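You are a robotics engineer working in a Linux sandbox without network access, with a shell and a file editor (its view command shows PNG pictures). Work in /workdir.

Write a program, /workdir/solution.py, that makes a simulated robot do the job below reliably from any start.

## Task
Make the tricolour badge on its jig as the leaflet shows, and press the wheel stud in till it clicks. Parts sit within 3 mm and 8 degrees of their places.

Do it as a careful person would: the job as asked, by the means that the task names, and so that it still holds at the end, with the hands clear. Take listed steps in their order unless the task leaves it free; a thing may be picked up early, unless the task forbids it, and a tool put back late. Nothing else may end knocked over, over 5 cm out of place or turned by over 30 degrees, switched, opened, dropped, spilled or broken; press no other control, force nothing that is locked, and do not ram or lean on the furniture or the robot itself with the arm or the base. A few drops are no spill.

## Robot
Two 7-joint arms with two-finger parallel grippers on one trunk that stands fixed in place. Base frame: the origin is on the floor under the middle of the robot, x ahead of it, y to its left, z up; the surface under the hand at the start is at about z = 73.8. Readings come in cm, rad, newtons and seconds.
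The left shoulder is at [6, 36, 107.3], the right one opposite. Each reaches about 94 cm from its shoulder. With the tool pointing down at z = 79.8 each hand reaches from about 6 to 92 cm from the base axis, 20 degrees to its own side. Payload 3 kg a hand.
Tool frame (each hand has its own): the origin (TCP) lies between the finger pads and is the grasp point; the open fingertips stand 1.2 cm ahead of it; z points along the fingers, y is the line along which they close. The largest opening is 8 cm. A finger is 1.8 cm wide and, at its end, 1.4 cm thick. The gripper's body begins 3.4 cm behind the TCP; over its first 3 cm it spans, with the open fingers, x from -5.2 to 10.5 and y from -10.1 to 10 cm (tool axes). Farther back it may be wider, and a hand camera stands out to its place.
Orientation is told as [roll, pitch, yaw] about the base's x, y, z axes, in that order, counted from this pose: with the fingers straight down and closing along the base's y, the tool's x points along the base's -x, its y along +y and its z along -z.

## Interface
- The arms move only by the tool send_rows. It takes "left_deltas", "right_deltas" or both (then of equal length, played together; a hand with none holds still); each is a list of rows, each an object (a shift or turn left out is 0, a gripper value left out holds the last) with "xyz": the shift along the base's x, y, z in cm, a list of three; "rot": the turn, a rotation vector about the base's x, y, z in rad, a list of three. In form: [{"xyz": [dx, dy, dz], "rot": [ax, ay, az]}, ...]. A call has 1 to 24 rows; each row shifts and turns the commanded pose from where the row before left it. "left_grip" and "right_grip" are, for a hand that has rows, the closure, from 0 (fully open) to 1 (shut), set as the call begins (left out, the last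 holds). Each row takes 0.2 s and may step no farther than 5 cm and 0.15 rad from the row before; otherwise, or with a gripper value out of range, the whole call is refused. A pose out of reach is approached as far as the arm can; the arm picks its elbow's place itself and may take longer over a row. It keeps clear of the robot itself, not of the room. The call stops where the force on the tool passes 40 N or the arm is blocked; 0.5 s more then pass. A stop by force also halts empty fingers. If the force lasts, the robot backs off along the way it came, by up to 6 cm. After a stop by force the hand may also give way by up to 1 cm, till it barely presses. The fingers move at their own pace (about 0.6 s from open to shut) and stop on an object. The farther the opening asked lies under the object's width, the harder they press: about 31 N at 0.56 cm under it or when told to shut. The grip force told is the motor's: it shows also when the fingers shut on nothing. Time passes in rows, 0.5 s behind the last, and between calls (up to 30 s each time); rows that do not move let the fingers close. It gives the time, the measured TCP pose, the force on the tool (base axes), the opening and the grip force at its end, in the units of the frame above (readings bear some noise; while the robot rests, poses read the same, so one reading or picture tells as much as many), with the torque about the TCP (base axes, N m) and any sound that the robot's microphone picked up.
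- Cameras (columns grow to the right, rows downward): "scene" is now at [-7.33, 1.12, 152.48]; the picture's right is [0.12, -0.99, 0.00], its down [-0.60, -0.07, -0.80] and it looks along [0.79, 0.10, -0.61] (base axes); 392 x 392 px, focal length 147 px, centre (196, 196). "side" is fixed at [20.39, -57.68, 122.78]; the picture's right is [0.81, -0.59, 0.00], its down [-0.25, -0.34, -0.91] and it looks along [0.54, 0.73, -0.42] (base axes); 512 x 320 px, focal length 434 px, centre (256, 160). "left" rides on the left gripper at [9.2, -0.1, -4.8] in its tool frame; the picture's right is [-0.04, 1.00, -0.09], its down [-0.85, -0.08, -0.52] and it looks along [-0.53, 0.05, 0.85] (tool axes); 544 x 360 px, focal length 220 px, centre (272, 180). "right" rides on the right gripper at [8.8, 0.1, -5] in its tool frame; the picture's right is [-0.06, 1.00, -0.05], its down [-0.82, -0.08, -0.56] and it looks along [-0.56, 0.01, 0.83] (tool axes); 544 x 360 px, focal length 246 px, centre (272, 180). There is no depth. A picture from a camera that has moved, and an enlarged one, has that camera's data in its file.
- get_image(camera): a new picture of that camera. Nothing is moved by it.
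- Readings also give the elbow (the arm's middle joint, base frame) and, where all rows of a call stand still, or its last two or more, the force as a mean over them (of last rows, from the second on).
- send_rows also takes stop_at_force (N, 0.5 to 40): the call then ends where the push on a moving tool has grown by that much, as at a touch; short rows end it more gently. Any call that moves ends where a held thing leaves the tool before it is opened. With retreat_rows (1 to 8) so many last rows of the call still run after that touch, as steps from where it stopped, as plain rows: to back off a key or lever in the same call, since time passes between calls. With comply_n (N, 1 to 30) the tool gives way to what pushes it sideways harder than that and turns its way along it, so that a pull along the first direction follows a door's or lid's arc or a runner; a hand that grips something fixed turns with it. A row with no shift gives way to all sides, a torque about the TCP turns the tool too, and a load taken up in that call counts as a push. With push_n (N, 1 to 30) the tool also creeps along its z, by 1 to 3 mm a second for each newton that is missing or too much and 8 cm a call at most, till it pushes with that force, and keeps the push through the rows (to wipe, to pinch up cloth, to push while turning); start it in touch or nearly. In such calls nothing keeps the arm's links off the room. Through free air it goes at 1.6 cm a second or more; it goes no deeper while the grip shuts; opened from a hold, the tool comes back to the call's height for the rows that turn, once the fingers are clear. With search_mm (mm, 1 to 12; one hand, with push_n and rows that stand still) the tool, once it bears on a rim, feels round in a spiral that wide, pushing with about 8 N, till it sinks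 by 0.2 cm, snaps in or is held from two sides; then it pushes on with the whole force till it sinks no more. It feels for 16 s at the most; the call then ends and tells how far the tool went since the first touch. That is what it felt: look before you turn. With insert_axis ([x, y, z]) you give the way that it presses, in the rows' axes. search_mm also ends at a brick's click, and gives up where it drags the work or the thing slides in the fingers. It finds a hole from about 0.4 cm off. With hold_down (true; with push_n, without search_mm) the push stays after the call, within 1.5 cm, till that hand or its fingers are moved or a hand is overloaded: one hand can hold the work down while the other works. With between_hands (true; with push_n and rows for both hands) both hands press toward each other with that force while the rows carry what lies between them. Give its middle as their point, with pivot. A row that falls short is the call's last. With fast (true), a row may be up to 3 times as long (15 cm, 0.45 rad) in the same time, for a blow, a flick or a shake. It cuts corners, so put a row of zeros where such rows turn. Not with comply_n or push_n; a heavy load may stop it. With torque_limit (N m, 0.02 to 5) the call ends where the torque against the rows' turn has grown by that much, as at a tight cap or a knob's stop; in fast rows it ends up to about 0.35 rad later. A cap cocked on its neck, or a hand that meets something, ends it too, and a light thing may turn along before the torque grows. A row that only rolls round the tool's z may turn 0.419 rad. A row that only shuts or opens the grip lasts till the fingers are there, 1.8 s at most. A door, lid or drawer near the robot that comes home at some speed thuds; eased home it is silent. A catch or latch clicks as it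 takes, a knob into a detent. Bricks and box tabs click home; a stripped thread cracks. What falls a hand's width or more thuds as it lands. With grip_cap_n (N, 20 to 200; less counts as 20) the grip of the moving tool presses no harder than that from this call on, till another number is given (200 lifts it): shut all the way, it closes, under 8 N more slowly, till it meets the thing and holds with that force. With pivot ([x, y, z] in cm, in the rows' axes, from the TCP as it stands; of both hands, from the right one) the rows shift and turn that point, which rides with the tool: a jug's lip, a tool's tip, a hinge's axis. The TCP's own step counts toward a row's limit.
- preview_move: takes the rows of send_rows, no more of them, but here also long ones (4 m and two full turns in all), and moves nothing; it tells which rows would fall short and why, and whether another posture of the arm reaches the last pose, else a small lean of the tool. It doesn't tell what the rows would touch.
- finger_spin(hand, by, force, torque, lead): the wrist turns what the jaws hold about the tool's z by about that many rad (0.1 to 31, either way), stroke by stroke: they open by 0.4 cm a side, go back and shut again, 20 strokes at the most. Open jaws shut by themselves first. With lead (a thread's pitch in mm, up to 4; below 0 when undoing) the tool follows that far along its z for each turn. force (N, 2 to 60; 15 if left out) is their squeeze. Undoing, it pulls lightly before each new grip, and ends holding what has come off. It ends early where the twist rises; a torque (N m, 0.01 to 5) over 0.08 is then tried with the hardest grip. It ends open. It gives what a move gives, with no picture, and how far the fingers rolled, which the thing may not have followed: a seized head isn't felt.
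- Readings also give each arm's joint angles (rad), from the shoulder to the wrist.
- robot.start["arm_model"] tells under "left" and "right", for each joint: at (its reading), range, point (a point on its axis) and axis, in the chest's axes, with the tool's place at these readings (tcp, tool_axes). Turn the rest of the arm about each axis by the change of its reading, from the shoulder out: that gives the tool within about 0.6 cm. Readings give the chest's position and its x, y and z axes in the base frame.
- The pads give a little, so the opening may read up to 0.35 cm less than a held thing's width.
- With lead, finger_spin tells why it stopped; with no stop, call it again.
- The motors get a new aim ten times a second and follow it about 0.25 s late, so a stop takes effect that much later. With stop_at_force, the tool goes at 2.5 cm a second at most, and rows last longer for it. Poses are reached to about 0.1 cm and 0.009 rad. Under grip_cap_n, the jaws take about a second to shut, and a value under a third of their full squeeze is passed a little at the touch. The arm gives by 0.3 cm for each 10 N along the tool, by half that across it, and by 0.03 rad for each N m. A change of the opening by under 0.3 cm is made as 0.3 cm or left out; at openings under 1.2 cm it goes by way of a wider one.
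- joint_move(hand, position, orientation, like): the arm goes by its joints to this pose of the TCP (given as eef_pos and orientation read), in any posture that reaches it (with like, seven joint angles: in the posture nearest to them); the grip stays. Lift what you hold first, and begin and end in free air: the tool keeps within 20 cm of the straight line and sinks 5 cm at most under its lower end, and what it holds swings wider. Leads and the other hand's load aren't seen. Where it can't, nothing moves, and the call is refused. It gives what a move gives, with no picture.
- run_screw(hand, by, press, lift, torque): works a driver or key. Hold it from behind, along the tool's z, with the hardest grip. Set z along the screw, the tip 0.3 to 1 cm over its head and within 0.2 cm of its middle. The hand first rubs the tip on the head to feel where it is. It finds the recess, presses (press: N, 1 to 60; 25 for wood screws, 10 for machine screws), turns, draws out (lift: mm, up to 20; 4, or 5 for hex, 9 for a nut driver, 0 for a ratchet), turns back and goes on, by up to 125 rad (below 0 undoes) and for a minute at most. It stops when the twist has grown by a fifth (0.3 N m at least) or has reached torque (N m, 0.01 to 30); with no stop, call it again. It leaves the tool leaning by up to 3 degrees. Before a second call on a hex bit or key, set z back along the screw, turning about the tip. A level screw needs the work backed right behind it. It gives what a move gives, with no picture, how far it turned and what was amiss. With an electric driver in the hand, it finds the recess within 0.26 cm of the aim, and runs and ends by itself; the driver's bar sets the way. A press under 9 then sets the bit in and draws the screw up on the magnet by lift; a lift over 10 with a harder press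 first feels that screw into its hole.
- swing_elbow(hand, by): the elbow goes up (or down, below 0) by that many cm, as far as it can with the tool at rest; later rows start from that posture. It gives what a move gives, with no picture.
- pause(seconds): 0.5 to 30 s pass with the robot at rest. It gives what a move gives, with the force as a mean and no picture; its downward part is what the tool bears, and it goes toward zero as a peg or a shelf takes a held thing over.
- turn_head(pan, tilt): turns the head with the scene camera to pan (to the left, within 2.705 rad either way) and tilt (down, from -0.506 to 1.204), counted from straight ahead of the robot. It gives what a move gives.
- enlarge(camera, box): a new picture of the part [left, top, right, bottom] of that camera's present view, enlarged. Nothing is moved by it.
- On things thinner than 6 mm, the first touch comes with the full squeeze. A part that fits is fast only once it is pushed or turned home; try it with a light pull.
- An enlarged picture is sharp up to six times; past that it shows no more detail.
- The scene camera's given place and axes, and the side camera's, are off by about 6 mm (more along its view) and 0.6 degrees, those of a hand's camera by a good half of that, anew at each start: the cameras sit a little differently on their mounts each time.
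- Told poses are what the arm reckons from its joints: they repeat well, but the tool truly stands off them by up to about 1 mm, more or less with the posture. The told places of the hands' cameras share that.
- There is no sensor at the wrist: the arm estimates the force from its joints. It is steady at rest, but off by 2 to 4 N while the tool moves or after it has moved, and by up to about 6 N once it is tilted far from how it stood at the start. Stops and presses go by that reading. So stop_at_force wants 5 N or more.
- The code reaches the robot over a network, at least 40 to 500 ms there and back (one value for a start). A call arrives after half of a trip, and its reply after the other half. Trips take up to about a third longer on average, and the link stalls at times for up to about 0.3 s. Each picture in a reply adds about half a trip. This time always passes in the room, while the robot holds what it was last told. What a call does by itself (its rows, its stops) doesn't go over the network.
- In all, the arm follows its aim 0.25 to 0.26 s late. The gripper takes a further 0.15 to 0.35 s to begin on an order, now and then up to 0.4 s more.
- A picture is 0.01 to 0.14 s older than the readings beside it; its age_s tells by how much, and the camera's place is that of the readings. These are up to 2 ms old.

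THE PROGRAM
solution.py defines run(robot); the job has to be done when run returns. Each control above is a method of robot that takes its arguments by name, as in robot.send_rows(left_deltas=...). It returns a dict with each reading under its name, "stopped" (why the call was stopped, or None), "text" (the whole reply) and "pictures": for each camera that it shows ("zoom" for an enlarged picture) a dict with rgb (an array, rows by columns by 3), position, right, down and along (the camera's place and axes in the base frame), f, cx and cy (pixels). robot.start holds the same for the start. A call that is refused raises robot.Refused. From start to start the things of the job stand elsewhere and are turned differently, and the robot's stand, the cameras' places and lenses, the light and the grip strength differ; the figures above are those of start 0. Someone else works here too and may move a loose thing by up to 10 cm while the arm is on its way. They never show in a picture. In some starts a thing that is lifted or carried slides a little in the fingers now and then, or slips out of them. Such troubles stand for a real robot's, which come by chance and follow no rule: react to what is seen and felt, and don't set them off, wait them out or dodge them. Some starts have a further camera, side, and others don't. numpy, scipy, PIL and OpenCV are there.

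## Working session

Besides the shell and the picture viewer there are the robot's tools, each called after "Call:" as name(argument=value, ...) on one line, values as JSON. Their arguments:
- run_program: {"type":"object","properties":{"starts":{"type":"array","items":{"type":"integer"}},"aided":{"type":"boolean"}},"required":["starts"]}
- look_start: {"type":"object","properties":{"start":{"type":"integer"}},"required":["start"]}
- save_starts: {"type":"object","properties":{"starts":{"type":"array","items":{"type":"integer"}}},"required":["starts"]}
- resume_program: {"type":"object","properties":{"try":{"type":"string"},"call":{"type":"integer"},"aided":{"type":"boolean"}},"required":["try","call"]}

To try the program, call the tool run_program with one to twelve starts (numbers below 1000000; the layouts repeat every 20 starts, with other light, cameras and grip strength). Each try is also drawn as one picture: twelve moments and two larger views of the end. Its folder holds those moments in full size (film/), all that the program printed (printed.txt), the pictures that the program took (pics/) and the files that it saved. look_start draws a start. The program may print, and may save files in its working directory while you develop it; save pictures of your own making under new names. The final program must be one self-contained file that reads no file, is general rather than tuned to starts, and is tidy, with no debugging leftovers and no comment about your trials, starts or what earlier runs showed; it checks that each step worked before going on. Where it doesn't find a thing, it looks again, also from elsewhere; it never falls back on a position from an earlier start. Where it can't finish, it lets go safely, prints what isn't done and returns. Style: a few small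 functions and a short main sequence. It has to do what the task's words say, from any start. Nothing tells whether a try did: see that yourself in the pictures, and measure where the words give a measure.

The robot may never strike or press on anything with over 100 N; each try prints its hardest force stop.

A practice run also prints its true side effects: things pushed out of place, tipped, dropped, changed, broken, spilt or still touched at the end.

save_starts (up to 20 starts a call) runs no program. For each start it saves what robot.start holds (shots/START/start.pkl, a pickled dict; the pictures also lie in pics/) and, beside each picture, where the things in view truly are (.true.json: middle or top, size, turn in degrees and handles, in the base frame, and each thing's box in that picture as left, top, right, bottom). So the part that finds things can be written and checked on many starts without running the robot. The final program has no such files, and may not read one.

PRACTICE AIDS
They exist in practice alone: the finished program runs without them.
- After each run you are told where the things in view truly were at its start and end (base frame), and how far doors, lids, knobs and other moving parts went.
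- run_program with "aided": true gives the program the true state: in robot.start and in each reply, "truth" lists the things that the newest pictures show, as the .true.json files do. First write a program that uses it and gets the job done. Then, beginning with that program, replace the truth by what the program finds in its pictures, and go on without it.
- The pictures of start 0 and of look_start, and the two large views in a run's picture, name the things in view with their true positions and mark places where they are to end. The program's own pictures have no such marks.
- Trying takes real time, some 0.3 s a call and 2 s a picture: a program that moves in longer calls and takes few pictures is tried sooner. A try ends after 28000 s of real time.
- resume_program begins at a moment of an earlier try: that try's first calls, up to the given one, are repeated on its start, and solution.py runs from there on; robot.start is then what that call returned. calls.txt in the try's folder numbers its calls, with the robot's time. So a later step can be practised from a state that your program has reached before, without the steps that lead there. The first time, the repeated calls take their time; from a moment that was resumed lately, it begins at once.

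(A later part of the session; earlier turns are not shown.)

```bash
cd /workdir && cat src/d_arm.py src/e_bench.py
```

```text
# ---------------------------------------------------------------- room to move


class Setback(Exception):
    """A step didn't work; it may be tried again."""


class Relief:
    """The height of the table and of what stands on it, from (shape, pose) pairs."""
    CORNER, CELL, SIZE = np.array([15.0, -80.0]), 0.1, np.array([1100, 1600])

    def __init__(self, table, bodies):
        triangles = np.concatenate([apply(frame, shape.triangles) for shape, frame in bodies])
        self.heights = paint(np.full(self.SIZE[::-1], table, np.float32),
                             (triangles[..., :2] - self.CORNER) / self.CELL, triangles[..., 2].max(1))

    def under(self, points):
        columns, rows = np.clip(np.rint((points[:, :2] - self.CORNER) / self.CELL).astype(int), 0, self.SIZE - 1).T
        return self.heights[rows, columns]

    def clearance(self, frame, points):
        """How far the points, given in that frame, stay above it."""
        points = apply(frame, points)
        return (points[:, 2] - self.under(points)).min()


def lattice(step, *spans):
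    """Points on the faces of a box."""
    points = np.stack(np.meshgrid(*(np.linspace(a, b, 2 + int((b - a) / step)) for a, b in spans)), -1).reshape(-1, 3)
    return points[(points[:, :, None] == np.array(spans)).any((1, 2))]


HAND_BODY = np.concatenate([lattice(0.9, *spans) for spans in (
    ((-1.8, 1.8), (-10.3, 10.3), (-5, -3.2)), ((-2.6, 2.6), (-10.5, 10.5), (-7, -5)),
    ((-3.4, 3.4), (-10.5, 10.5), (-10, -7)), ((-5.4, -2.5), (-2.3, 2.3), (-9, -3.6)),
    ((3.4, 8), (-0.8, 0.8), (-9, -6)), ((8, 10.9), (-2.2, 2.2), (-7, -4.1)),
    ((8, 12.8), (-2.2, 2.2), (-9, -6)), ((-5.5, 5.5), (-5.5, 5.5), (-26, -10.5)))])


@lru_cache(None)
def hand_points(gap, margin=0.0):
    """Points on the hand in the tool frame, with a margin round the fingers."""
    finger = np.concatenate([lattice(0.25, (-x - margin, x + margin), (y0, y1 + margin), z) for x, y0, y1, z in (
        (0.66, 0, 1.44, (1.1, 1.2)), (0.9, 0, 1.44, (-0.6, 0.9)), (1.0, 0.8, 1.9, (-1.6, -1.0)), (1.05, 1.3, 2.55, (-3, -1.9)))])
    finger[:, 1] += gap / 2
    return np.concatenate([finger, finger * [1, -1, 1], HAND_BODY])


# ---------------------------------------------------------------- arms


class Arm:
    """One arm with its gripper and its camera. Its load is the part in its fingers, at held in the tool frame."""

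    def __init__(self, robot, name):
        self.robot, self.name, self.reading = robot, name, robot.start
        model = robot.start["arm_model"][name]
        self.shoulder = np.add(robot.start["chest position"], model["point"][0])
        self.mid_roll = np.mean(model["range"][6])
        self.home = pose((44, 1.1 * self.shoulder[1], self.shoulder[2])) @ DOWN
        self.lens = robot.start["pictures"][name]
        self.mount = inverse(self.tool) @ camera_pose(self.lens)
        self.correction = np.eye(4)
        self.load, self.held = None, None

    @property
    def tool(self):
        turn = Rotation.from_euler("xyz", self.reading[self.name + "_orientation"])
        return pose(self.reading[self.name + "_eef_pos"], turn.as_rotvec()) @ DOWN

    @property
    def gap(self):
        return self.reading[self.name + "_finger_gap"]

    @property
    def push(self):
        return self.reading[self.name + "_ft_force"][2]

    def carrying_to(self, frame):
        """The tool pose that brings the load to that pose."""
        return frame @ inverse(self.held)

    def easy_yaw(self, frame):
        return np.arctan2(*(frame[:2, 3] - self.shoulder[:2])[::-1]) - self.mid_roll

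    def coordinates(self, frame):
        """A tool pose as position, lean and yaw, the yaw counted within the wrist's range."""
        x, y, z = frame[:3, 2]
        lean = unit(np.array([y, -x, 0])) * np.arctan2(np.hypot(x, y), -z)
        upright = turned(*-lean) @ frame @ DOWN
        yaw = self.easy_yaw(frame) + wrap(np.arctan2(upright[1, 0], upright[0, 0]) - self.easy_yaw(frame))
        return np.r_[frame[:3, 3], lean[:2], yaw]

    def strain(self, frame):
        """How awkward a tool pose is; infinite where it is out of reach."""
        to_wrist = frame[:3, 3] - 20.7 * frame[:3, 2] - self.shoulder
        along = to_wrist @ frame[:3, 2]
        stretch = np.hypot(along, np.sqrt(to_wrist @ to_wrist - along ** 2) - 8.8)
        roll = abs(self.coordinates(frame)[5] - self.easy_yaw(frame))
        return max(stretch - 67, 0) / 4 + (roll / 2.7) ** 4 if stretch < 71.3 and roll < 2.8 else np.inf

    def path(self, start, goal, shift, turn):
        """Poses from start to goal, at most shift cm and turn rad apart."""
        a, b = self.coordinates(start), self.coordinates(goal)
        count = 1 + int(max(np.linalg.norm((b - a)[:3]) / shift, (np.linalg.norm((b - a)[3:5]) + abs(b - a)[5]) / turn))
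        return [pose(c[:3], (*c[3:5], 0)) @ turned(z=c[5]) @ DOWN for c in np.linspace(a, b, count + 1)]

    def rows(self, goals, shift, turn):
        """Rows through the goals, with a row at rest at each corner."""
        poses = [p for start, goal in zip([self.tool, *goals], goals) for p in self.path(start, goal, shift, turn)]
        steps = [step_between(a, b) for a, b in zip(poses, poses[1:])]
        return [{"xyz": step[:3].tolist(), "rot": step[3:].tolist()} for step in steps]

    def reaches(self, *goals):
        try:
            reply = self.robot.preview_move(**{self.name + "_deltas": self.rows(goals, 60, 1.4)})
        except self.robot.Refused:
            return False
        return "fall short" not in reply["text"]

    def command(self, control, **arguments):
        """Runs a control that moves the arm, and returns why it was stopped, if it was."""
        try:
            self.reading = control(**arguments)
        except self.robot.Refused as refusal:
            raise Setback(refusal) from None
        return self.reading["stopped"]

    def send(self, rows, **options):
        return self.command(self.robot.send_rows, **{self.name + "_deltas": rows}, **options)

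    def move(self, *goals, shift=3.0):
        rows = self.rows(goals, shift, 0.14)
        for first in range(0, len(rows), 24):
            if self.send(rows[first:first + 24]):
                raise Setback(self.reading["stopped"])

    def settle(self, goal):
        """Makes up for what a move has missed."""
        for _ in range(3):
            if distance(self.tool, goal) > 0.15:
                self.move(goal, shift=0.15)

    def feel(self, goal, shift, force=8):
        """Moves slowly to the goal, or till the tool meets that force; tells whether it got there."""
        return not self.send(self.rows([goal], shift, 0.14)[:24], stop_at_force=force)

    def creep(self, goal, height):
        """Feels its way down to the goal from that height, in stages that each make up for the last one's miss."""
        return all(self.feel(raised(goal, z), 0.12) for z in np.linspace(height, 0, 2 + int(height / 0.3)))

    def park(self, height):
        """Goes home by way of that height, and brings the elbow back upright."""
        self.move(raised(self.tool, max(height - self.tool[2, 3], 0)), self.home, shift=4.5)
        if abs(self.reading[self.name + "_elbow"][1] - self.shoulder[1]) > 10:
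            self.command(self.robot.joint_move, hand=self.name, position=self.home[:3, 3].tolist(), orientation=[0, 0, 0],
                         like=[0, -0.5, 0, 2.6, 0, 1.1, 0])

    def set_gap(self, gap):
        self.send([{}], grip_cap_n=20, **{self.name + "_grip": float(np.clip(1 - gap / 8, 0, 1))})

    def look(self, points, margin, blockers=()):
        """A view enlarged to the points and margin cm round them."""
        whole = View(self.lens, inverse(camera_pose(self.lens)) @ self.tool @ self.mount @ self.correction)
        pixels = np.clip(whole.project(points), 0, whole.size)
        share = (np.ptp(pixels, axis=0) + 2 * margin * whole.scale(points.mean(0))) / whole.size
        size = whole.size * np.clip(share.max(), 1 / 6, 1)
        corner = np.clip((pixels.min(0) + pixels.max(0) - size) / 2, 0, whole.size - size)
        reply = self.robot.enlarge(camera=self.name, box=[int(round(v)) for v in (*corner, *(corner + size))])
        return View(reply["pictures"]["zoom"], self.correction, [(fingers_shape(self.gap), self.tool), *blockers])

    def calibrate(self):
        """Finds where the camera really sits, from how it sees the open fingers."""
        self.set_gap(8)
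        fingers = fingers_shape(self.gap)
        for yaw in (0, 0.5, -0.5):
            self.move(self.home @ turned(z=yaw), shift=4.5)
            view = self.look(apply(self.tool, fingers.vertices[fingers.vertices[:, 2] > -1]), 1.5)
            view.blockers = []
            seen, score = best_pose(fingers, [self.tool @ shifted(0.5 * k, 0, -0.3 * k) for k in range(-4, 5)], view, 1.5, 0.3, UNTURNED)
            if score > CONFIRMED:
                self.correction = inverse(view.camera) @ self.tool @ inverse(seen) @ view.camera
                return
        raise Setback(f"the {self.name} camera doesn't show its fingers")


# ---------------------------------------------------------------- what stands where


def standing(things, but=None):
    """(shape, pose) pairs of the things whose pose is known."""
    return [(thing.shape, thing.pose) for thing in things if thing is not but and thing.pose is not None]


class Bench:
    """The two arms, and what is known about the things on the table. Joined parts keep their offset from their seat."""

    def __init__(self, robot):
        self.arms = [Arm(robot, name) for name in ("left", "right")]
        self.table = 73.8
        facing = headings(3, -90, 90)
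        self.jig = Thing("jig", jig_shape(), "walnut", facing)
        self.boards = [Thing("rosette board", rosette_board_shape(), "wood", facing, level=1.5),
                       Thing("tail board", tail_board_shape(), "wood", facing, level=0.9)]
        self.layers = badge_layers(self.jig)
        self.parts = list(itertools.chain(*self.layers))
        self.back, self.stud = self.parts[0], self.parts[-1]
        self.scenery, self.joined = [], {}

    def loose_parts(self):
        return [part for part in self.parts if part not in self.joined]

    def relief(self, but=None):
        return Relief(self.table, self.scenery + standing([self.jig, *self.boards, *self.loose_parts()], but))

    def seats(self, part):
        seats = [part.support.pose @ seat for seat in part.seats]
        if part.rest is None:
            return seats
        x, y, _ = apply(inverse(seats[0]) @ self.jig.pose, part.rest)
        return [seats[0] @ turned(z=np.arctan(y / x))]

    def free_seats(self, part):
        taken = [other.pose for other in self.joined if other.name == part.name]
        return [seat for seat in self.seats(part) if all(part.apart(seat, frame) > 2 for frame in taken)]

    def nearest_seat(self, part):
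        return min(self.free_seats(part), key=lambda seat: part.apart(seat, part.pose))

    def is_taken(self, thing, frame):
        """Whether a look-alike of the thing is known to be at that pose."""
        if thing not in self.parts:
            middle = frame @ pose(thing.shape.middle)
            return any(other.spans(middle) for other in (self.jig, *self.boards) if other is not thing)
        twins = standing([part for part in self.parts if part.name == thing.name], thing)
        return any(thing.apart(frame, twin) < 1 for _, twin in twins)

    def note(self, thing, frame):
        """Keeps a pose that was seen, if any, and tells whether there was one. What lies on the thing moves along."""
        if frame is None or self.is_taken(thing, frame):
            return False
        if thing in self.boards:
            frame[2, 3] = self.table
            for part in self.loose_parts():
                if thing.spans(part.pose):
                    part.pose = frame @ inverse(thing.pose) @ part.pose
        elif thing in self.joined:
            self.joined[thing] = inverse(self.seats(thing)[0]) @ frame
        elif thing is self.stud:
            x, y, _ = (-UP if thing.pose is None or abs(frame[2, 2]) < 0.7 else thing.pose[:3, 0]) @ frame[:3, :3]
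            frame = frame @ turned(z=np.arctan2(y, x))
        thing.pose = frame
        for part, offset in self.joined.items():
            part.pose = self.seats(part)[0] @ offset
        return True

    def level_table(self):
        """Takes the table's height from the jig's."""
        self.table = self.jig.pose[2, 3] - JIG_HEIGHT
        for _, frame in standing(self.boards):
            frame[2, 3] = self.table

    def set_joined(self, part, joined):
        """A joined part counts as a piece of the jig. Pleated parts keep some play, so they only cover it."""
        if joined:
            self.joined[part] = inverse(self.seats(part)[0]) @ part.pose
        else:
            self.joined.pop(part, None)
        solids, covers = jig_shape().solids, []
        for piece in self.joined:
            offset = inverse(self.jig.pose) @ piece.pose
            (covers if piece.pleated else solids).extend(apply(offset, solid) for solid in piece.shape.solids)
        self.jig.shape = Shape(solids, covers=covers)

    def play(self, part):
        """The shift from the badge's axis to the hole in the part's host."""
        return shifted(*(part.host.pose - part.support.pose)[:2, 3]) if part.host else np.eye(4)


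def travel(bench, arm, goal):
    """Takes the hand and its load to the goal, over all that stands between."""
    give_way(bench, arm)
    part = arm.load
    relief, points = bench.relief(part), hand_points(round(arm.gap, 1), 1.0)
    if part:
        load = apply(arm.held, part.shape.points[::5])
        points = np.concatenate([points, load + unit(load - load.mean(0)) * [1, 1, 0]])
    start = arm.tool
    needed = max(p[2, 3] - relief.clearance(p, points) for p in arm.path(start, goal, 0.7, 0.06))
    top = max(needed + (1.2 if part else 3.0), min(start[2, 3], goal[2, 3]))
    corners = [raised(end, top - end[2, 3]) for end in (start, goal) if top > end[2, 3] + 0.2]
    arm.move(*corners, goal, shift=2.5 if part else 4.0)


def give_way(bench, busy=None):
    """Parks every arm but the busy one."""
    for arm in bench.arms:
        if arm is not busy and distance(arm.tool, arm.home) > 3:
            arm.park(bench.table + 16)


def handier(bench, goal):
    return min(bench.arms, key=lambda arm: min(arm.strain(goal), 9) + distance(arm.tool, goal) / 30)


def look_out(bench, focus, yaw=0.0):
    """A wide view of a place on the table, and the arm that takes it."""
    place = pose((*focus[:2], bench.table), (0, 0, yaw))
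    goal = place @ shifted(-9, 0, 26) @ DOWN
    arm = min(bench.arms, key=lambda arm: distance(arm.home, goal))
    give_way(bench, arm)
    arm.move(raised(arm.tool, max(bench.table + 16 - arm.tool[2, 3], 0)), goal, shift=4.5)
    return arm, arm.look(apply(place, level(arc(24, np.arange(8) * 45 * DEG), 0)), 0, bench.scenery)


def surfaced(bench, part, frame, view):
    """A part that seems sunk into the table or a board is really that much nearer along the line of sight."""
    points = apply(frame, part.shape.vertices)
    lowest = points[points[:, 2].argmin()]
    sunk = Relief(bench.table, standing([bench.jig, *bench.boards])).under(points).min() - lowest[2]
    return pose(np.clip(sunk - 0.1, 0, 1) * (view.eye - lowest) / (view.eye - lowest)[2]) @ frame


def measure(bench, arm, thing, guess, radius, tumbled=()):
    """Looks closely for a thing within that radius of a guess, and tells whether it is there."""
    view = arm.look(apply(guess, thing.shape.vertices), radius, standing(bench.parts if thing in bench.boards else []))
    frame = follow(thing.shape, guess, view, radius, thing.attitudes, *tumbled, slack=thing.slack)
    if frame is None or not has_its_hue(thing, frame, view):
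        return False
    return bench.note(thing, surfaced(bench, thing, frame, view) if thing in bench.parts else frame)


def candidates(bench, wide, thing, least):
    """Rough poses where a wide view is at least that much like the thing."""
    rivals = bench.parts if thing in bench.parts else [bench.jig, *bench.boards]
    return propose(thing, wide, standing(rivals, thing), bench.table, least)


def find(bench, thing):
    """Looks for a thing where it was, then from more and more places."""
    centre = np.array([66.0, 1.0]) if bench.jig.pose is None else bench.jig.middle()[:2]
    places = [centre + step for step in ((0, 0), (0, 20), (0, -20), (-16, 0), (-8, 36), (-8, -36))]
    if thing.pose is not None:
        places.insert(0, thing.middle()[:2])
    for yaw, focus in itertools.product((0, 0.6), places):
        arm, wide = look_out(bench, focus, -yaw * np.sign(focus[1]))
        if focus is places[0] and thing.pose is not None and measure(bench, arm, thing, thing.pose, 3, thing.tumbled):
            return
        near = [guess for guess in candidates(bench, wide, thing, FAINT / 3)
                if np.linalg.norm(apply(guess, thing.shape.middle)[:2] - focus) < 22]
        if any(measure(bench, arm, thing, guess, 1.8, thing.tumbled) for guess in near[:3]):
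            return
    raise Setback(f"the {thing.name} is nowhere to be seen")


def leaflet_in(wide, bench):
    """The leaning leaflet as an obstacle. Its foot is the line behind the jig where much white begins."""
    places, rgb, sight = from_above(wide, [], bench.table + 0.3)
    white = places[likeness(rgb, "white") * sight > 0.5]

    def band(line, near, far):
        x, y, _ = apply(inverse(line), white).T
        return y[(near < x) & (x < far) & (abs(y) < 40)]

    hub = shifted(*bench.jig.pose[:2, 3], bench.table)
    lines = [hub @ turn @ shifted(x) for turn in headings(1, -20, 21) for x in np.arange(5, 26, MAP_CELL)]
    foot = max(lines, key=lambda line: len(band(line, 0, 1)) - len(band(line, -2, 0)))
    if len(band(foot, 0, 1)) * MAP_CELL ** 2 < 12:
        return []
    slabs = [box(0.53 * z - 0.2, 19.3, -21.5, 21.5, z, z + 0.5) for z in np.arange(0, 26.5, 0.5)]
    return [(Shape(slabs, 9), foot @ shifted(y=np.median(band(foot, 0, 1))))]


def trays_in(wide, bench):
    """Large blue patches as obstacles."""
    places, rgb, sight = from_above(wide, [], bench.table)
    patches = cv2.findContours((likeness(rgb, "teal") * sight > 0.5).astype(np.uint8), cv2.RETR_EXTERNAL, cv2.CHAIN_APPROX_SIMPLE)[0]
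    hulls = [cv2.convexHull(patch)[:, 0] for patch in patches if cv2.contourArea(patch) * MAP_CELL ** 2 > 50]
    return [(Shape([prism(places[hull[:, 1], hull[:, 0], :2], 0, 7.5)], 9), shifted(z=bench.table)) for hull in hulls]


def survey(bench):
    """Calibrates the cameras, then finds the jig and what lies on either side of it."""
    for arm in bench.arms:
        arm.calibrate()
    find(bench, bench.jig)
    bench.level_table()
    arm, wide = look_out(bench, bench.jig.pose[:2, 3] + [3, 0])
    bench.scenery += leaflet_in(wide, bench)
    for side in (-19, 19):
        arm, wide = look_out(bench, bench.jig.middle() + [0, side, 0])
        bench.scenery += trays_in(wide, bench)
        beyond = Shape([box(-30, 40, *sorted((0.2 * side, -4 * side)), -2, -1.9)], 9)
        wide.blockers.append((beyond, pose(bench.jig.middle())))
        for thing in bench.boards + bench.parts:
            for guess in itertools.islice(candidates(bench, wide, thing, 1.1 * FAINT), 3 * (thing.pose is None)):
                if measure(bench, arm, thing, guess, 1.8):
                    break
    for thing in bench.boards + bench.parts:
        if thing.pose is None:
            with suppress(Setback):
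                find(bench, thing)
```

```bash
cd /workdir && cat src/f_job.py
```

```text
# ---------------------------------------------------------------- planning

SPARE = 1.0  # by how much the fingers are opened wider than a part
ENTRY = 0.85  # how far above its goal a part touches nothing yet
Plan = namedtuple("Plan", "cost arm grip goal")


def crowding(relief, part, start, grip):
    """How tight it is round the fingers at a grip; infinite if the hand would meet something."""
    tool = raised(start @ grip.frame, part.bite + np.clip(-relief.clearance(start, part.shape.vertices), 0, 0.25))
    tight = [relief.clearance(tool, hand_points(grip.width + SPARE, margin)) < 0 for margin in (0.1, 0.4, 0.8)]
    return np.inf if tight[0] else 2.0 * tight[1] + 0.5 * tight[2]


def plans(bench, relief, part, start, goals, grips, count):
    """The easiest ways, that many at most, to take a part from its start to one of the goals."""
    picks = [(grip.cost + arm.strain(start @ grip.frame) + part.times_tried(start @ grip.frame), arm, grip)
             for grip in grips for arm in bench.arms]
    found = []
    for cost, arm, grip in sorted(picks, key=cost_of):
        if cost >= (found[-1].cost if len(found) == count else np.inf):
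            break
        cost += crowding(relief, part, start, grip)
        yaw, places = arm.coordinates(start @ grip.frame)[5], [goal @ grip.frame for goal in goals if cost < np.inf]
        costs = [cost + arm.strain(place) + 0.2 * abs(arm.coordinates(place)[5] - yaw) + 0.6 * part.times_tried(place) for place in places]
        for k in np.argsort(costs):
            if costs[k] < np.inf and relief.clearance(places[k], hand_points(grip.width + 0.3)) > -0.03:
                found = sorted(found + [Plan(costs[k], arm, grip, goals[k])], key=cost_of)[:count]
                break
    return found


def cost_of(option):
    return option[0]


def seating_plans(bench, relief, part, start, count):
    goals = [seat @ part.release for seat in bench.free_seats(part)]
    return plans(bench, relief, part, start, goals, [grip for grip in part.grips if grip.fine], count)


def resting_places(bench, relief, part, attitude):
    """Poses in that attitude, turned every way, just above a bare place."""
    spot, lying = free_spot(bench, relief), attitude @ pose(-part.shape.middle)
    lift = 0.1 + part.bite - apply(lying, part.shape.vertices)[:, 2].min()
    return [spot @ turn @ raised(lying, lift) for turn in headings(30)]


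def detour_plans(bench, relief, part):
    """Ways to lay the part down where it can be taken afresh and brought to its seat."""
    rests = resting_places(bench, relief, part, part.attitudes[0])
    onward = [(plan.cost, rest) for rest in rests for plan in seating_plans(bench, relief, part, rest, 1)]
    rests = [rest for _, rest in sorted(onward, key=cost_of)]
    for goals in (rests[:4], rests[4:]):
        yield from plans(bench, relief, part, part.pose, goals, part.grips, 10)


def overturning_plans(bench, relief, part):
    """Ways to let a part that lies on its face go from a level hand, tipped well past its edge; else to bring it into the open."""
    spot = raised(free_spot(bench, relief), 6.2)
    tools = [spot @ turn @ DOWN @ turned(y=90 * DEG) for turn in headings(30)]
    options = [plans(bench, relief, part, part.pose, [tool @ inverse(grip.frame) for tool in tools], [grip], 1)
               for grip in part.back_grips if (tools[0] @ inverse(grip.frame))[2, 2] > 0.5]
    yield from sorted(itertools.chain(*options), key=lambda plan: plan.cost - 12 * plan.goal[2, 2])[:20]
    yield from plans(bench, relief, part, part.pose, resting_places(bench, relief, part, OVERTURNED), part.back_grips, 10)


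def first_reachable(bench, part, options):
    for plan in options:
        give_way(bench, plan.arm)
        pick, place = part.pose @ plan.grip.frame, plan.goal @ plan.grip.frame
        if plan.arm.reaches(raised(pick, 7), pick, raised(place, 5), place):
            part.tried += [pick, place]
            return plan
    return None


def free_spot(bench, relief):
    """A bare place on the table in front of the jig."""
    ground = lattice(0.5, (-7, 7), (-7, 7), (0, 0.1))
    spots = [pose((bench.jig.middle()[0] - x, y, bench.table)) for x in (20, 24) for y in (0, -8, 8, -16, 16, -24, 24)]
    return max(spots, key=lambda spot: min(relief.clearance(spot, ground), -0.1))


# ---------------------------------------------------------------- handling


def pick(bench, part, plan):
    """Looks at the part from close by and grips it, if the plan still suits how it lies."""
    arm, grip, planned = plan.arm, plan.grip, part.pose
    travel(bench, arm, raised(planned @ grip.frame, 5))
    arm.set_gap(grip.width + SPARE)
    if not measure(bench, arm, part, planned, 1.0) or distance(planned, part.pose) > 1:
        raise Setback("it isn't where it was")
    tool = part.pose @ grip.frame
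    if arm.strain(tool) + crowding(bench.relief(part), part, part.pose, grip) == np.inf:
        return False
    upward = unit(UP - tool[2, 1] * tool[:3, 1])
    arm.move(pose(3 * upward) @ tool, shift=1.5)
    if not arm.feel(tool, 0.4) and distance(arm.tool, tool) > 0.3 + part.bite:
        raise Setback("the fingers met something")
    arm.set_gap(0)
    if abs(arm.gap - grip.width) > (0.45 if grip.fine else 0.5 * grip.width):
        raise Setback("the fingers didn't get it")
    arm.load, arm.held = part, inverse(arm.tool) @ part.pose
    arm.move(pose(1.5 * upward) @ arm.tool, shift=0.6)
    return True


def look_at_jig(bench, arm, part):
    hub = apply(bench.jig.pose, box(-5.5, 4.5, -4.5, 4.5, 0, 2).reshape(-1, 3))
    return arm.look(np.r_[hub, apply(part.pose, part.shape.vertices)], 0.5)


def check_jig(bench, arm, view, part):
    """Measures the jig behind the part, and the part's host. A camera that looks nearly level goes by the host alone."""
    jig, host = bench.jig, part.host
    view.blockers.append((part.shape, part.pose))
    hole = host and follow(host.shape, host.pose, view, 0.6, host.outlines, slack=NEARLY_LEVEL, lying=False)
    if hole is not None and view.camera[2, 2] > -0.4:
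        seen = pose((hole - host.pose)[:3, 3]) @ jig.pose
    else:
        seen = follow(jig.shape, jig.pose, view, 1.0, jig.attitudes, slack=NEARLY_LEVEL, lying=False)
    if seen is None:
        whole = arm.look(apply(jig.pose, jig.shape.vertices), 1, [(part.shape, part.pose)])
        seen = follow(jig.shape, jig.pose, whole, 1.0, jig.attitudes, slack=NEARLY_LEVEL, lying=False)
    if not bench.note(jig, seen):
        raise Setback("the jig isn't where it was")
    if host:
        bench.note(host, hole)


def check_back(bench, view):
    """Follows the back within the play of its slot, as long as enough of it shows."""
    if bench.back in bench.joined:
        view.blockers += standing(bench.joined, bench.back)
        frame, score = fit_pose(bench.back.shape, bench.back.pose, view, np.geomspace(0.3, 0.04, 9), SLIDING)
        if score > FOUND:
            bench.note(bench.back, frame)
            bench.set_joined(bench.back, True)


def check_hold(bench, arm):
    """Measures how the load sits in the fingers and, in the same picture, where the jig is."""
    part = arm.load
    part.pose = arm.tool @ arm.held
    view = look_at_jig(bench, arm, part)
    swung = [arm.tool @ turned(y=a * DEG) @ arm.held @ turn for a in range(-40, 41, 4) for turn in headings(4, -8, 9)]
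    if not bench.note(part, follow(part.shape, part.pose, view, 1.0, [pose(-frame[:3, 3]) @ frame for frame in swung], lying=False)):
        raise Setback("it doesn't show in the fingers")
    arm.held = inverse(arm.tool) @ part.pose
    if view.eye[2] > bench.seats(part)[0][2, 3] + 4:
        check_jig(bench, arm, view, part)


def line_up(bench, arm, goal):
    """Brings the load above its goal, which is given in the jig's frame. Returns the tool's pose for that goal."""
    def tool_at(height):
        return arm.carrying_to(raised(bench.play(arm.load) @ bench.jig.pose @ goal, height))

    for _ in range(5):
        arm.move(raised(arm.tool, max(tool_at(ENTRY)[2, 3] - arm.tool[2, 3], 0)), tool_at(ENTRY + 1.2), tool_at(ENTRY + 0.3), shift=1.0)
        arm.settle(tool_at(ENTRY + 0.3))
        check_hold(bench, arm)
        if arm.load.apart(arm.load.pose, tool_at(ENTRY + 0.3) @ arm.held) < 0.3:
            return tool_at(0)
    raise Setback("it keeps shifting")


def insert(bench, arm, release):
    """Lowers the load onto its pin or into its hole, trying a little beside it if it stays on the rim.

    Once it is in its host, it draws that to the badge's axis.
    """
    part, tool = arm.load, arm.carrying_to(raised(release, arm.load.onward))
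    travel(bench, arm, raised(tool, max(2.5, 5.5 + bench.seats(part)[0][2, 3] - (tool @ arm.mount)[2, 3])))
    goal = inverse(bench.jig.pose) @ raised(release, part.onward)
    check_hold(bench, arm)
    for offset in 0.12 * np.array([(0, 0), (-1, 0), (1, 0), (0, 1), (0, -1), (-2, 0), (2, 0)]):
        tool = line_up(bench, arm, pose(offset @ unit((goal @ inverse(arm.held))[:3, :2].T * [1, 1, 0])) @ goal)
        arm.creep(tool, ENTRY)
        check_hold(bench, arm)
        if apply(part.pose - bench.jig.pose @ goal, part.anchor)[2] < 0.24:
            if part.host:
                arm.creep(raised(inverse(bench.play(part)) @ tool, -part.onward), part.onward)
            return
    raise Setback("it doesn't go in")


def lay_down(bench, arm, goal):
    travel(bench, arm, raised(arm.carrying_to(goal), 2))
    arm.feel(arm.carrying_to(goal), 0.2)


def let_go(arm):
    if arm.load:
        arm.load.pose, arm.load = arm.tool @ arm.held, None
    arm.set_gap(arm.gap + 0.6)
    arm.move(raised(arm.tool, 1.2), raised(arm.tool, 5), shift=0.8)


def sighting(bench, part, side):
    """Looks at a part on the jig from one side.

    Returns how well that view tells each direction, the anchor's miss weighted by that, and the turn off the seat.
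    """
    viewpoint = bench.jig.pose @ shifted(-4, side, 8.5) @ DOWN
    arm = handier(bench, viewpoint)
    travel(bench, arm, viewpoint)
    view = look_at_jig(bench, arm, part)
    if not bench.note(part, follow(part.shape, bench.nearest_seat(part), view, 1.0, part.attitudes)):
        raise Setback("it isn't where it was put")
    check_jig(bench, arm, view, part)
    check_back(bench, view)
    bench.level_table()
    seat = bench.nearest_seat(part)
    ray = unit(apply(seat, part.anchor) - view.eye)
    trust = np.eye(3) - 0.98 * np.outer(ray, ray)
    return trust, trust @ apply(part.pose - seat, part.anchor), step_between(seat, part.pose)[3:]


def on_seat(bench, part):
    """Looks from two sides whether the part lies on a seat; the stud may still stand proud of it by its catch."""
    if distance(part.pose, bench.nearest_seat(part)) > 2:
        return False
    trusts, misses, turns = zip(*(sighting(bench, part, side) for side in (-5, 5)))
    miss, turn = np.linalg.solve(sum(trusts), sum(misses)), np.mean(turns, 0)
    swing = np.linalg.norm(np.cross(turn, part.shape.middle - part.anchor))
    if max(np.hypot(*miss[:2]), miss[2], swing) > (0.37 if part is bench.stud else 0.27) or max(abs(turn)) > 7 * DEG:
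        return False
    has_play = part.host or any(other.host is part for other in bench.parts)
    settled = pose(part.anchor, turns[1] * UP) @ pose(np.negative(part.anchor))
    part.pose = shifted(*miss[:2] * bool(has_play)) @ bench.nearest_seat(part) @ settled
    return True


def fingertip_poses(bench, point, leans):
    """Arms and tool poses that set the shut fingertips on a point, the easiest first."""
    options = [(grip.cost + arm.strain(grip.frame), arm, grip.frame)
               for heading in range(0, 180, 15) for grip in pinches(point, heading, 0, leans=leans) for arm in bench.arms]
    return [(arm, tool) for cost, arm, tool in sorted(options, key=cost_of) if cost < np.inf]


def way_out(relief, part):
    """The longest straight slide that is open to a part, by preference toward the robot."""
    middle = part.middle()
    core = middle + 0.7 * (apply(part.pose, part.shape.points) - middle)
    least = min(relief.clearance(np.eye(4), core), 0) - 0.3

    def slide(way):
        return way * next((k - 0.5 for k in range(1, 12) if relief.clearance(pose(k * way), core) < least), 11)

    return max(map(slide, level(arc(1, np.arange(0, 360, 5) * DEG), 0)), key=lambda way: np.linalg.norm(way) - 0.4 * way[0])


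def drag(bench, part):
    """Slides a part out of a tight place under the fingertips."""
    relief, own = bench.relief(part), Relief(0, standing([part]))
    slide, fingertips = pose(way_out(relief, part)), lattice(0.1, (-0.6, 0.6), (-0.6, 0.6), (0, 0))
    points = part.middle() + sorted(np.unique(lattice(0.5, (-4, 4), (-4, 4), (0, 0)), axis=0), key=np.linalg.norm)
    for point in points[own.under(points) > 0]:
        for arm, tool in fingertip_poses(bench, point - UP * own.clearance(pose(point), fingertips), LEANS):
            if any(relief.clearance(p, hand_points(0)) < -0.1 for p in arm.path(tool, slide @ tool, 1, 1)):
                continue
            give_way(bench, arm)
            if arm.reaches(raised(tool, 7), tool, slide @ tool):
                travel(bench, arm, raised(tool, 5))
                arm.set_gap(0)
                arm.feel(tool, 0.4)
                arm.send([{}] * 8, push_n=5)
                arm.send(arm.rows([slide @ arm.tool], 0.5, 0.14), push_n=5, stop_at_force=14)
                part.pose = pose((arm.tool - tool)[:3, 3]) @ part.pose
                arm.move(raised(arm.tool, 5))
                return
    raise Setback("no hand can get at it")


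def move_part(bench, part):
    """Takes a part to its seat, or else to where that can be done from."""
    relief = bench.relief(part)
    on_face = part.back_grips and part.pose[2, 2] < 0
    direct = first_reachable(bench, part, seating_plans(bench, relief, part, part.pose, 10))
    plan = direct or first_reachable(bench, part, (overturning_plans if on_face else detour_plans)(bench, relief, part))
    if not plan:
        drag(bench, part)
    elif pick(bench, part, plan):
        (insert if direct else lay_down)(bench, plan.arm, plan.goal)
        let_go(plan.arm)
    if not direct:
        find(bench, part)


def free_hands(bench):
    """Lays down what is still held, and takes the hands off the work."""
    for arm in bench.arms:
        if arm.load:
            arm.set_gap(0)
        if arm.load and arm.gap > 0.2:
            relief = bench.relief(arm.load)
            goal = free_spot(bench, relief) @ DOWN @ arm.held
            lay_down(bench, arm, raised(goal, 0.3 - relief.clearance(goal, arm.load.shape.vertices)))
        if arm.load or arm.tool[2, 3] < bench.table + 12:
            let_go(arm)


def press(bench):
    """Presses the stud with the shut fingertips, harder and harder. Tells whether it clicked."""
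    relief = bench.relief(bench.stud)
    arm, tool = max(fingertip_poses(bench, apply(bench.stud.pose, (0, 0, 0.8)), LEANS[:3]),
                    key=lambda option: (relief.clearance(option[1], hand_points(0)) > 0.5, option[1][2, 2] < -0.999))
    travel(bench, arm, raised(tool, 3))
    arm.set_gap(0)
    arm.move(raised(tool, 0.3), shift=1.0)
    free, heard = arm.push, ""
    for _ in range(20):
        clicked = "snap" in heard or "click" in heard
        if clicked or arm.push - free > 32:
            break
        arm.move(raised(arm.tool, -0.2), shift=0.1)
        heard = arm.reading["text"].partition("heard")[2]
    arm.move(raised(arm.tool, 4), shift=0.6)
    return clicked


def look_afresh(bench, part):
    """Frees the hands, then finds the jig, the board that the part lay on, and the part."""
    free_hands(bench)
    find(bench, bench.jig)
    for board in bench.boards:
        if board.spans(part.pose):
            with suppress(Setback):
                find(bench, board)
    find(bench, part)


def install(bench, part):
    """Gets the part onto its seat, and the stud home as well. Tells whether it was there already."""
    lost, blind = part.pose is None, 0
    for attempt in range(20):
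        try:
            if lost:
                look_afresh(bench, part)
                lost = False
            if not on_seat(bench, part):
                move_part(bench, part)
            elif part is not bench.stud or press(bench):
                return attempt == 0
        except Setback as setback:
            print(f"{part.name}: {setback}")
            blind, lost = blind + lost, True
            if blind == 3:
                break
    raise Setback(f"the {part.name} isn't in its place")


def build_layer(bench, layer):
    """Installs parts that lie side by side, going round till each has been seen in place since the last was handled."""
    sound = 0
    for part in 5 * layer:
        bench.set_joined(part, False)
        sound = sound + 1 if install(bench, part) else 1
        bench.set_joined(part, True)
        if sound == len(layer):
            return
    raise Setback(f"the {layer[0].name} and its neighbours don't stay in their places")


def withdraw(bench):
    for _ in range(3):
        with suppress(Setback):
            free_hands(bench)
            give_way(bench)
            return
    print("Not done: the hands aren't back home.")


def run(robot):
    bench = Bench(robot)
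    try:
        survey(bench)
        for layer in bench.layers:
            build_layer(bench, layer)
        print("The badge is made and its stud has clicked in.")
    except Setback as setback:
        print(f"Not done: {setback}.")
    withdraw(bench)
```

```bash
cd /workdir && cat dev/offline.py dev/debug.py dev/drop.py dev/brief.py dev/sub.py; cat /tmp/g.py; ls runs | tail -20
```

```text
exec(open('/workdir/dev/replay.py').read())
import types, time
def bench_of(run, upto=9999):
    L = get(run); d = L[1]['dir']
    start = pickle.load(open(f"/workdir/shots/{int(d.split('start')[1]) % 20}/start.pkl", 'rb'))
    b = Bench(types.SimpleNamespace(start=start))
    pics = sorted(glob.glob(d+'/pics/*_zoom.png'), key=lambda p: int(os.path.basename(p).split('_')[0]))
    for n, e in L.items():
        if n > upto: break
        for p, (nm, o) in list(zip(b.parts, e['on_jig'][1:]))[len(b.on_jig)-1:]:
            p.pose = b.jig.pose @ o; b.set_joined(p, True)
        if max(e['scores']) < FOUND: continue
        c = [t for t in [b.jig, *b.boards, *b.parts] if t.name == e['name']]
        t = next((t for t in c if (t.pose is None if 'survey' in str(e['who']) else t not in b.on_jig)), c[0])
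        b.note(t, e['T'].copy())
        if n == 1: b.scenery += leaflet_in(View(load(pics[e['look']])), b)
    return b, L
def show(ps, part):
    for r in list(ps)[:6]: print(r.arm.name, round(r.cost, 2), r.grip.width, 'pick', r.arm.coordinates(part.pose @ r.grip.frame), 'place', r.arm.coordinates(r.goal @ r.grip.frame))
def wide_of(e, back=2):
    pics = sorted(glob.glob(e['dir']+'/pics/*_zoom.png'), key=lambda p: int(os.path.basename(p).split('_')[0]))
    return view_of(dict(e, file=pics[e['look']-back], extra=[]))


# ---- development hooks
import pickle as _pk, time as _tm, traceback as _tb, sys as _sys
np.set_printoptions(suppress=True, linewidth=200, precision=2)
_S = dict(n=0, log=[], t0=_tm.time(), scores=[], truth={})
import builtins as _bi
def print(*a, **k):
    _bi.print(*a, **k, file=_S['out'])
    if a and str(a[0]).startswith(('Not done', 'The badge')): _bi.print(*a)
def _p(T):
    return f"{T[:3,3]} tilt {np.arccos(np.clip(abs(T[2,2]),0,1))/DEG:.1f}{'' if T[2,2]>0 else 'v'} yaw {np.arctan2(T[1,0],T[0,0])/DEG:.1f}"
def _wrap(name, after=None, before=None, owner=None):
    f = getattr(owner, name) if owner else globals()[name]
    def g(*a, **k):
        if before: before(*a, **k)
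        r = f(*a, **k)
        if after: after(r, *a, **k)
        return r
    setattr(owner, name, g) if owner else globals().__setitem__(name, g)
_wrap('best_pose', lambda r, *a, **k: _S['scores'].append(r))
def _follow(r, shape, guess, view, *a, **k):
    _S['n'] += 1; fits = _S['scores']; T = max(fits, key=score_of)[0] if r is None else r; b = _S['bench']
    name = next((t.name for t in [b.jig, *b.boards, *b.parts] if t.shape is shape), '?')
    who = [f.name for f in _tb.extract_stack() if f.name not in ('g', '_follow', 'measure', '<genexpr>')][-2:]
    print(f"  #{_S['n']:03d} {'/'.join(who)} {name}: {np.array([f[1] for f in fits])} {'NONE ' if r is None else ''}{_p(T)} d {step_between(guess, T)[:3]}")
    try: cv2.imwrite(f"o{_S['n']:03d}.jpg", overlay(view, [(shape, T)], s=1.5, crop=False)[..., ::-1])
    except Exception as e: print('overlay', e)
    _S['log'].append(dict(n=_S['n'], name=name, who=who, guess=guess, T=T, cam=view.camera, call=_S.get('pic'), look=_S.get('look'), arm=_S.get('arm'), scores=[f[1] for f in fits], args=a[:1], tool=view.blockers[0][1], gap=_S.get('gap'),
                          extra=[(next((t.name for t in b.parts if t.shape is s), '?'), f) for s, f in view.blockers[1:]], on_jig=[('jig', None)] + [(p.name, inverse(b.jig.pose) @ p.pose) for p in b.joined]))
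_wrap('follow', _follow, lambda *a, **k: _S['scores'].clear())
def _send(r, arm, rows, **k):
    d = arm.reading; h = arm.name
    snd = [l for l in d['text'].split('\n') if any(w in l.lower() for w in ('sound', 'click', 'thud', 'heard'))]
    if r or k or snd: print(f"     [{_S['calls']}] t={d['time']} {h} {len(rows)} rows {k} -> {np.array(d[h+'_eef_pos'])} F {d[h+'_ft_force']} gap {arm.gap} {'STOP '+r[:110] if r else ''} {snd or ''}")
_wrap('send', _send, owner=Arm)
_wrap('look', lambda r, arm, *a, **k: _S.update(gap=arm.gap, pic=_S['calls'], look=_S.get('look', 0)+1, arm=arm.name), owner=Arm)
_wrap('feel', lambda r, arm, goal, *a, **k: print('     feel error', step_between(goal, arm.tool)*[1,1,1,57,57,57]), owner=Arm)
_wrap('calibrate', lambda r, arm, *a: print('calibrated', arm.name, round(_S['scores'][-1][1], 2), arm.correction[:3, 3]), owner=Arm)
_wrap('__init__', lambda r, b, *a: _S.update(bench=b), owner=Bench)
def _plan(r, bench, part, goals, *a):
    if r: print(f"PLAN [{_S['calls']}] {part.name} {r.arm.name} cost {r.cost:.2f} grip {r.grip.frame[:3,3]} w {r.grip.width} c {r.grip.cost:.2f} pick {r.arm.coordinates(part.pose @ r.grip.frame)} place {r.arm.coordinates(r.goal @ r.grip.frame)} real {_tm.time()-_S['t0']:.0f}")
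    else: print('PLAN none', part.name)
_wrap('first_reachable', _plan)
def _seat(r, bench, part):
    seat = min(bench.seats(part), key=lambda s: part.apart(s, part.pose))
    if distance(seat, part.pose) < 3: print(f"SEAT {part.name} {r} {apply(inverse(seat) @ part.pose, part.anchor) - part.anchor} {step_between(seat, part.pose)[3:]/DEG}")
_wrap('on_seat', _seat)
def _sight(r, bench, part, side):
    if side > 0:
        q = _S['sight']; print('TRI', part.name, np.linalg.solve(q[0] + r[0], q[1] + r[1]), (q[2] + r[2]) / 2 / DEG)
    _S['sight'] = r
_wrap('sighting', _sight)
def _chk(r, bench, arm, view, part):
    seat = bench.nearest_seat(part); print(f"     rel {apply(inverse(bench.jig.pose) @ part.pose - inverse(bench.jig.pose) @ seat, part.anchor)} {step_between(seat, part.pose)[3:]/DEG} {(part.host.pose - part.support.pose)[:3, 3] if part.host else ''}")
_wrap('check_jig', _chk)
_wrap('check_back', lambda r, b, v: print('     back', _p(inverse(b.jig.pose) @ b.back.pose)))
_wrap('has_its_hue', lambda r, *a: r or print('     wrong hue'))
_wrap('drag', before=lambda b, p: print('PLAN [%d] DRAG %s cost 0' % (_S['calls'], p.name)))
_wrap('overturning_plans', before=lambda b, r, p: print('PLAN [%d] OVERTURN %s cost 0' % (_S['calls'], p.name)))
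_wrap('press', lambda r, *a: print('PRESS', r))
_wrap('leaflet_in', lambda r, *a: print('leaflet', [_p(f) for s, f in r]))
class _Robot:
    def __init__(s, r): s._r = r; _S['calls'] = 0
    def __getattr__(s, n):
        f = getattr(s._r, n)
        if n in ('start', 'Refused'): return f
        def g(**k):
            _S['calls'] += 1; r = f(**k)
            if n == 'joint_move': print('     joint_move', r['time'], r[k['hand']+'_joint angles'], r['stopped'])
            if n == 'preview_move' and 'fall short' in r['text']: print('     preview', r['text'][:200])
            return r
        return g
_run = run
def run(robot):
    robot = _Robot(robot); _S['out'] = open('log.txt', 'w', buffering=1)
    try: _run(robot)
    except Exception: _tb.print_exc(file=_S['out']); raise
    finally: _pk.dump(_S['log'], open('log.pkl', 'wb'))
    b = _S['bench']; print('real', round(_tm.time()-_S['t0']), 'cpu', round(_tm.process_time()))
    if b.jig.pose is not None:
        h = b.relief().heights; cv2.imwrite('relief.png', np.clip((h - b.table)*45, 0, 255).astype('u1').T[::-1, ::-1])


# ---- recovery drill: the hand lets each part fall once on its way
_travel = travel; _dropped = set()
def travel(bench, arm, goal):
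    part = arm.load
    rng = _S.setdefault('rng', np.random.default_rng(int(bench.table * 1e6) % 99991))
    if not part or part in _dropped: return _travel(bench, arm, goal)
    _dropped.add(part); move = arm.move
    def partial(*goals, shift):
        rows = arm.rows(goals, shift, 0.14)[:24]; k = rng.integers(1, max(len(rows) - 1, 2))
        arm.send(rows[:k]); arm.send(rows[k:k + 2], **{arm.name + '_grip': float(np.clip(1 - (arm.gap + 1) / 8, 0, 1))})
    arm.move = partial
    try: _travel(bench, arm, goal)
    finally: del arm.move
    raise Setback('DRILL')
import sys, re, glob
# one line per step
for d in sorted(glob.glob(f'/workdir/runs/{sys.argv[1]}*')):
    print('==', d.split('/')[-1]); out = []; line = ''; js = hs = ''
    for l in open((glob.glob(d+'/log.txt') or [d+'/printed.txt'])[0]):
        l = re.sub(' +', ' ', l.strip()).replace('[ ', '[')
        m = re.match(r'#(\d+) (\S+) ([a-z ?]+): \[([^]]*)\] (NONE)?', l)
        if l.startswith('PLAN'):
            out.append(line); p = re.match(r'PLAN (\[\d+\] .*?) cost (\S+)', l); line = f'{p[1]} c{p[2]}' if p else l
        elif m:
            s = max(map(float, m[4].split())); last = m[2]
            if m[5]: line += f' #{int(m[1])}NONE({m[3]} {s})' if 'survey' not in m[2] or s > .33 else ''
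            elif 'check_jig' in m[2]: js = f'{s}{hs}' if m[3] == 'jig' else f'h{s}'; hs = '' if m[3] == 'jig' else js
            else:
                who = m[2]
                if 'pick' in who or 'find' in who or s < .45: line += f' #{int(m[1])}:{s}'
        elif l.startswith('rel'):
            v = [float(x) for x in re.findall(r'-?\d+\.\d*', l)]
            if 'sighting' not in who and (v[2] < .75 or 'stud' in line and v[2] < 3 or 'on_seat' in who): line += f" {'S' if 'on_seat' in who else 'i'}({v[0]:.2f},{v[1]:.2f},{v[2]:.2f}|{(v[3]**2+v[4]**2)**.5:.0f},{v[5]:.0f}|j{js})".replace('0.', '.')
        elif l.startswith('TRI'):
            v = [float(x) for x in re.findall(r'-?\d+\.\d*', l)]
            line += f" S({(v[0]**2+v[1]**2)**.5:.2f},{v[2]:.2f}|{(v[3]**2+v[4]**2)**.5:.0f},{v[5]:.0f}|j{js})".replace('0.', '.')
        elif l.startswith('SEAT'): line += ' OK' if 'True' in l else ' NOTSEATED'
        elif l.startswith('feel error'): pass
        elif 'STOP' in l or 'sound' in l or 'click' in l or 'thud' in l or 'heard' in l:
            if l[0] == '[': line += ' ' + l.split()[0] + (re.search(r'F [^]]*]', l)[0] if 'heard' in l else '') + ('stop' if 'as was asked' in l else re.sub(r'.*hand\): ', '', l)[:50] if 'STOP' in l else '') + (l[l.rfind("['"):] if "']" in l else '')
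            else: out.append(line); line = l
        elif re.match(r'(back|fan|\w+ (tail|rosette|stud)): ', l): line += ' !! ' + l.split(': ')[-1][:40]
        elif l.startswith(('Not done', 'The badge', 'real', 'Traceback', 'File')) or 'Error' in l: out.append(line); line = l
        elif l.startswith('PRESS'): line += ' ' + l
        elif l.startswith('joint_move'): line += ' jm'
        elif l.startswith('preview'): line += ' pv'
        elif l.startswith('calibrated'): line += ' cal' + l.split()[2]
    out.append(line)
    if len(sys.argv) > 2: out = [o for o in out if re.search(sys.argv[2] if sys.argv[2] != '-' else r'NONE|NOTSEAT|!!|i\(.*i\(|real|Error|stop|j\.3|PRESS F', o)]
    seen = {}
    for o in out:
        k = re.sub(r'[-\d.]+', '', o); seen[k] = seen.get(k, 0) + 1
        if seen[k] == 1 or '!!' not in o and 'none' not in o: print(o[:330])
    rep = [n for k, n in seen.items() if n > 1 and '!!' in k]
    if rep: print('repeats', rep)
def sub(p, *pairs):
    s=open(p).read()
    for a,b in pairs:
        assert s.count(a)==1, (p, a, s.count(a))
        s=s.replace(a,b)
    open(p,'w').write(s)
def cut(p, a, b, new):
    s=open(p).read(); i=s.index(a); j=s.index(b, i) if b else len(s)
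    open(p,'w').write(s[:i]+new+s[j:])
exec(open('/workdir/dev/offline.py').read())
for run in ('020_start20','020_start22','020_start25','018_start37','018_start38', '018_start39'):
    L=get(run); out=run
    for nm in ('tail board','rosette board'):
        e=next(e for e in L.values() if e['name']==nm); v=view_of(e); sh=jig_shape(); g=raised(e['T'],2)@pose(-sh.middle)
        out+=f" jig on {nm} {best_pose(sh,[pose(apply(g,sh.middle))@a@pose(-sh.middle) for a in headings(3,-90,90)],v,1.8,2.3,LEVEL)[1]:.2f}"
        sh=rosette_board_shape() if 'tail' in nm else tail_board_shape()
        out+=f" other {best_pose(sh,[e['T']@a for a in headings(3,-90,90)],v,1.8,2.3,LEVEL)[1]:.2f}"
    print(out)
b,L=bench_of('020_start25',20); r=b.relief()
for p in (b.parts[0], b.parts[4], b.parts[7], b.parts[8]):
    for k in (0,3):
        p.pose=raised(resting_places(b,r,p,OVERTURNED)[k],-.1); t=time.time(); q=next(overturning_plans(b,r,p)); print(p.name, round(q.cost,2), q.goal[2,2].round(2), q.arm.name, round(time.time()-t,1))
015_start26
016_start26
017_start28
017_start31
017_start33
017_start34
017_start35
017_start36
018_start34
018_start37
018_start38
018_start39
019_start20
019_start23
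019_start25
019_start27
020_start20
020_start22
020_start23
020_start25
```

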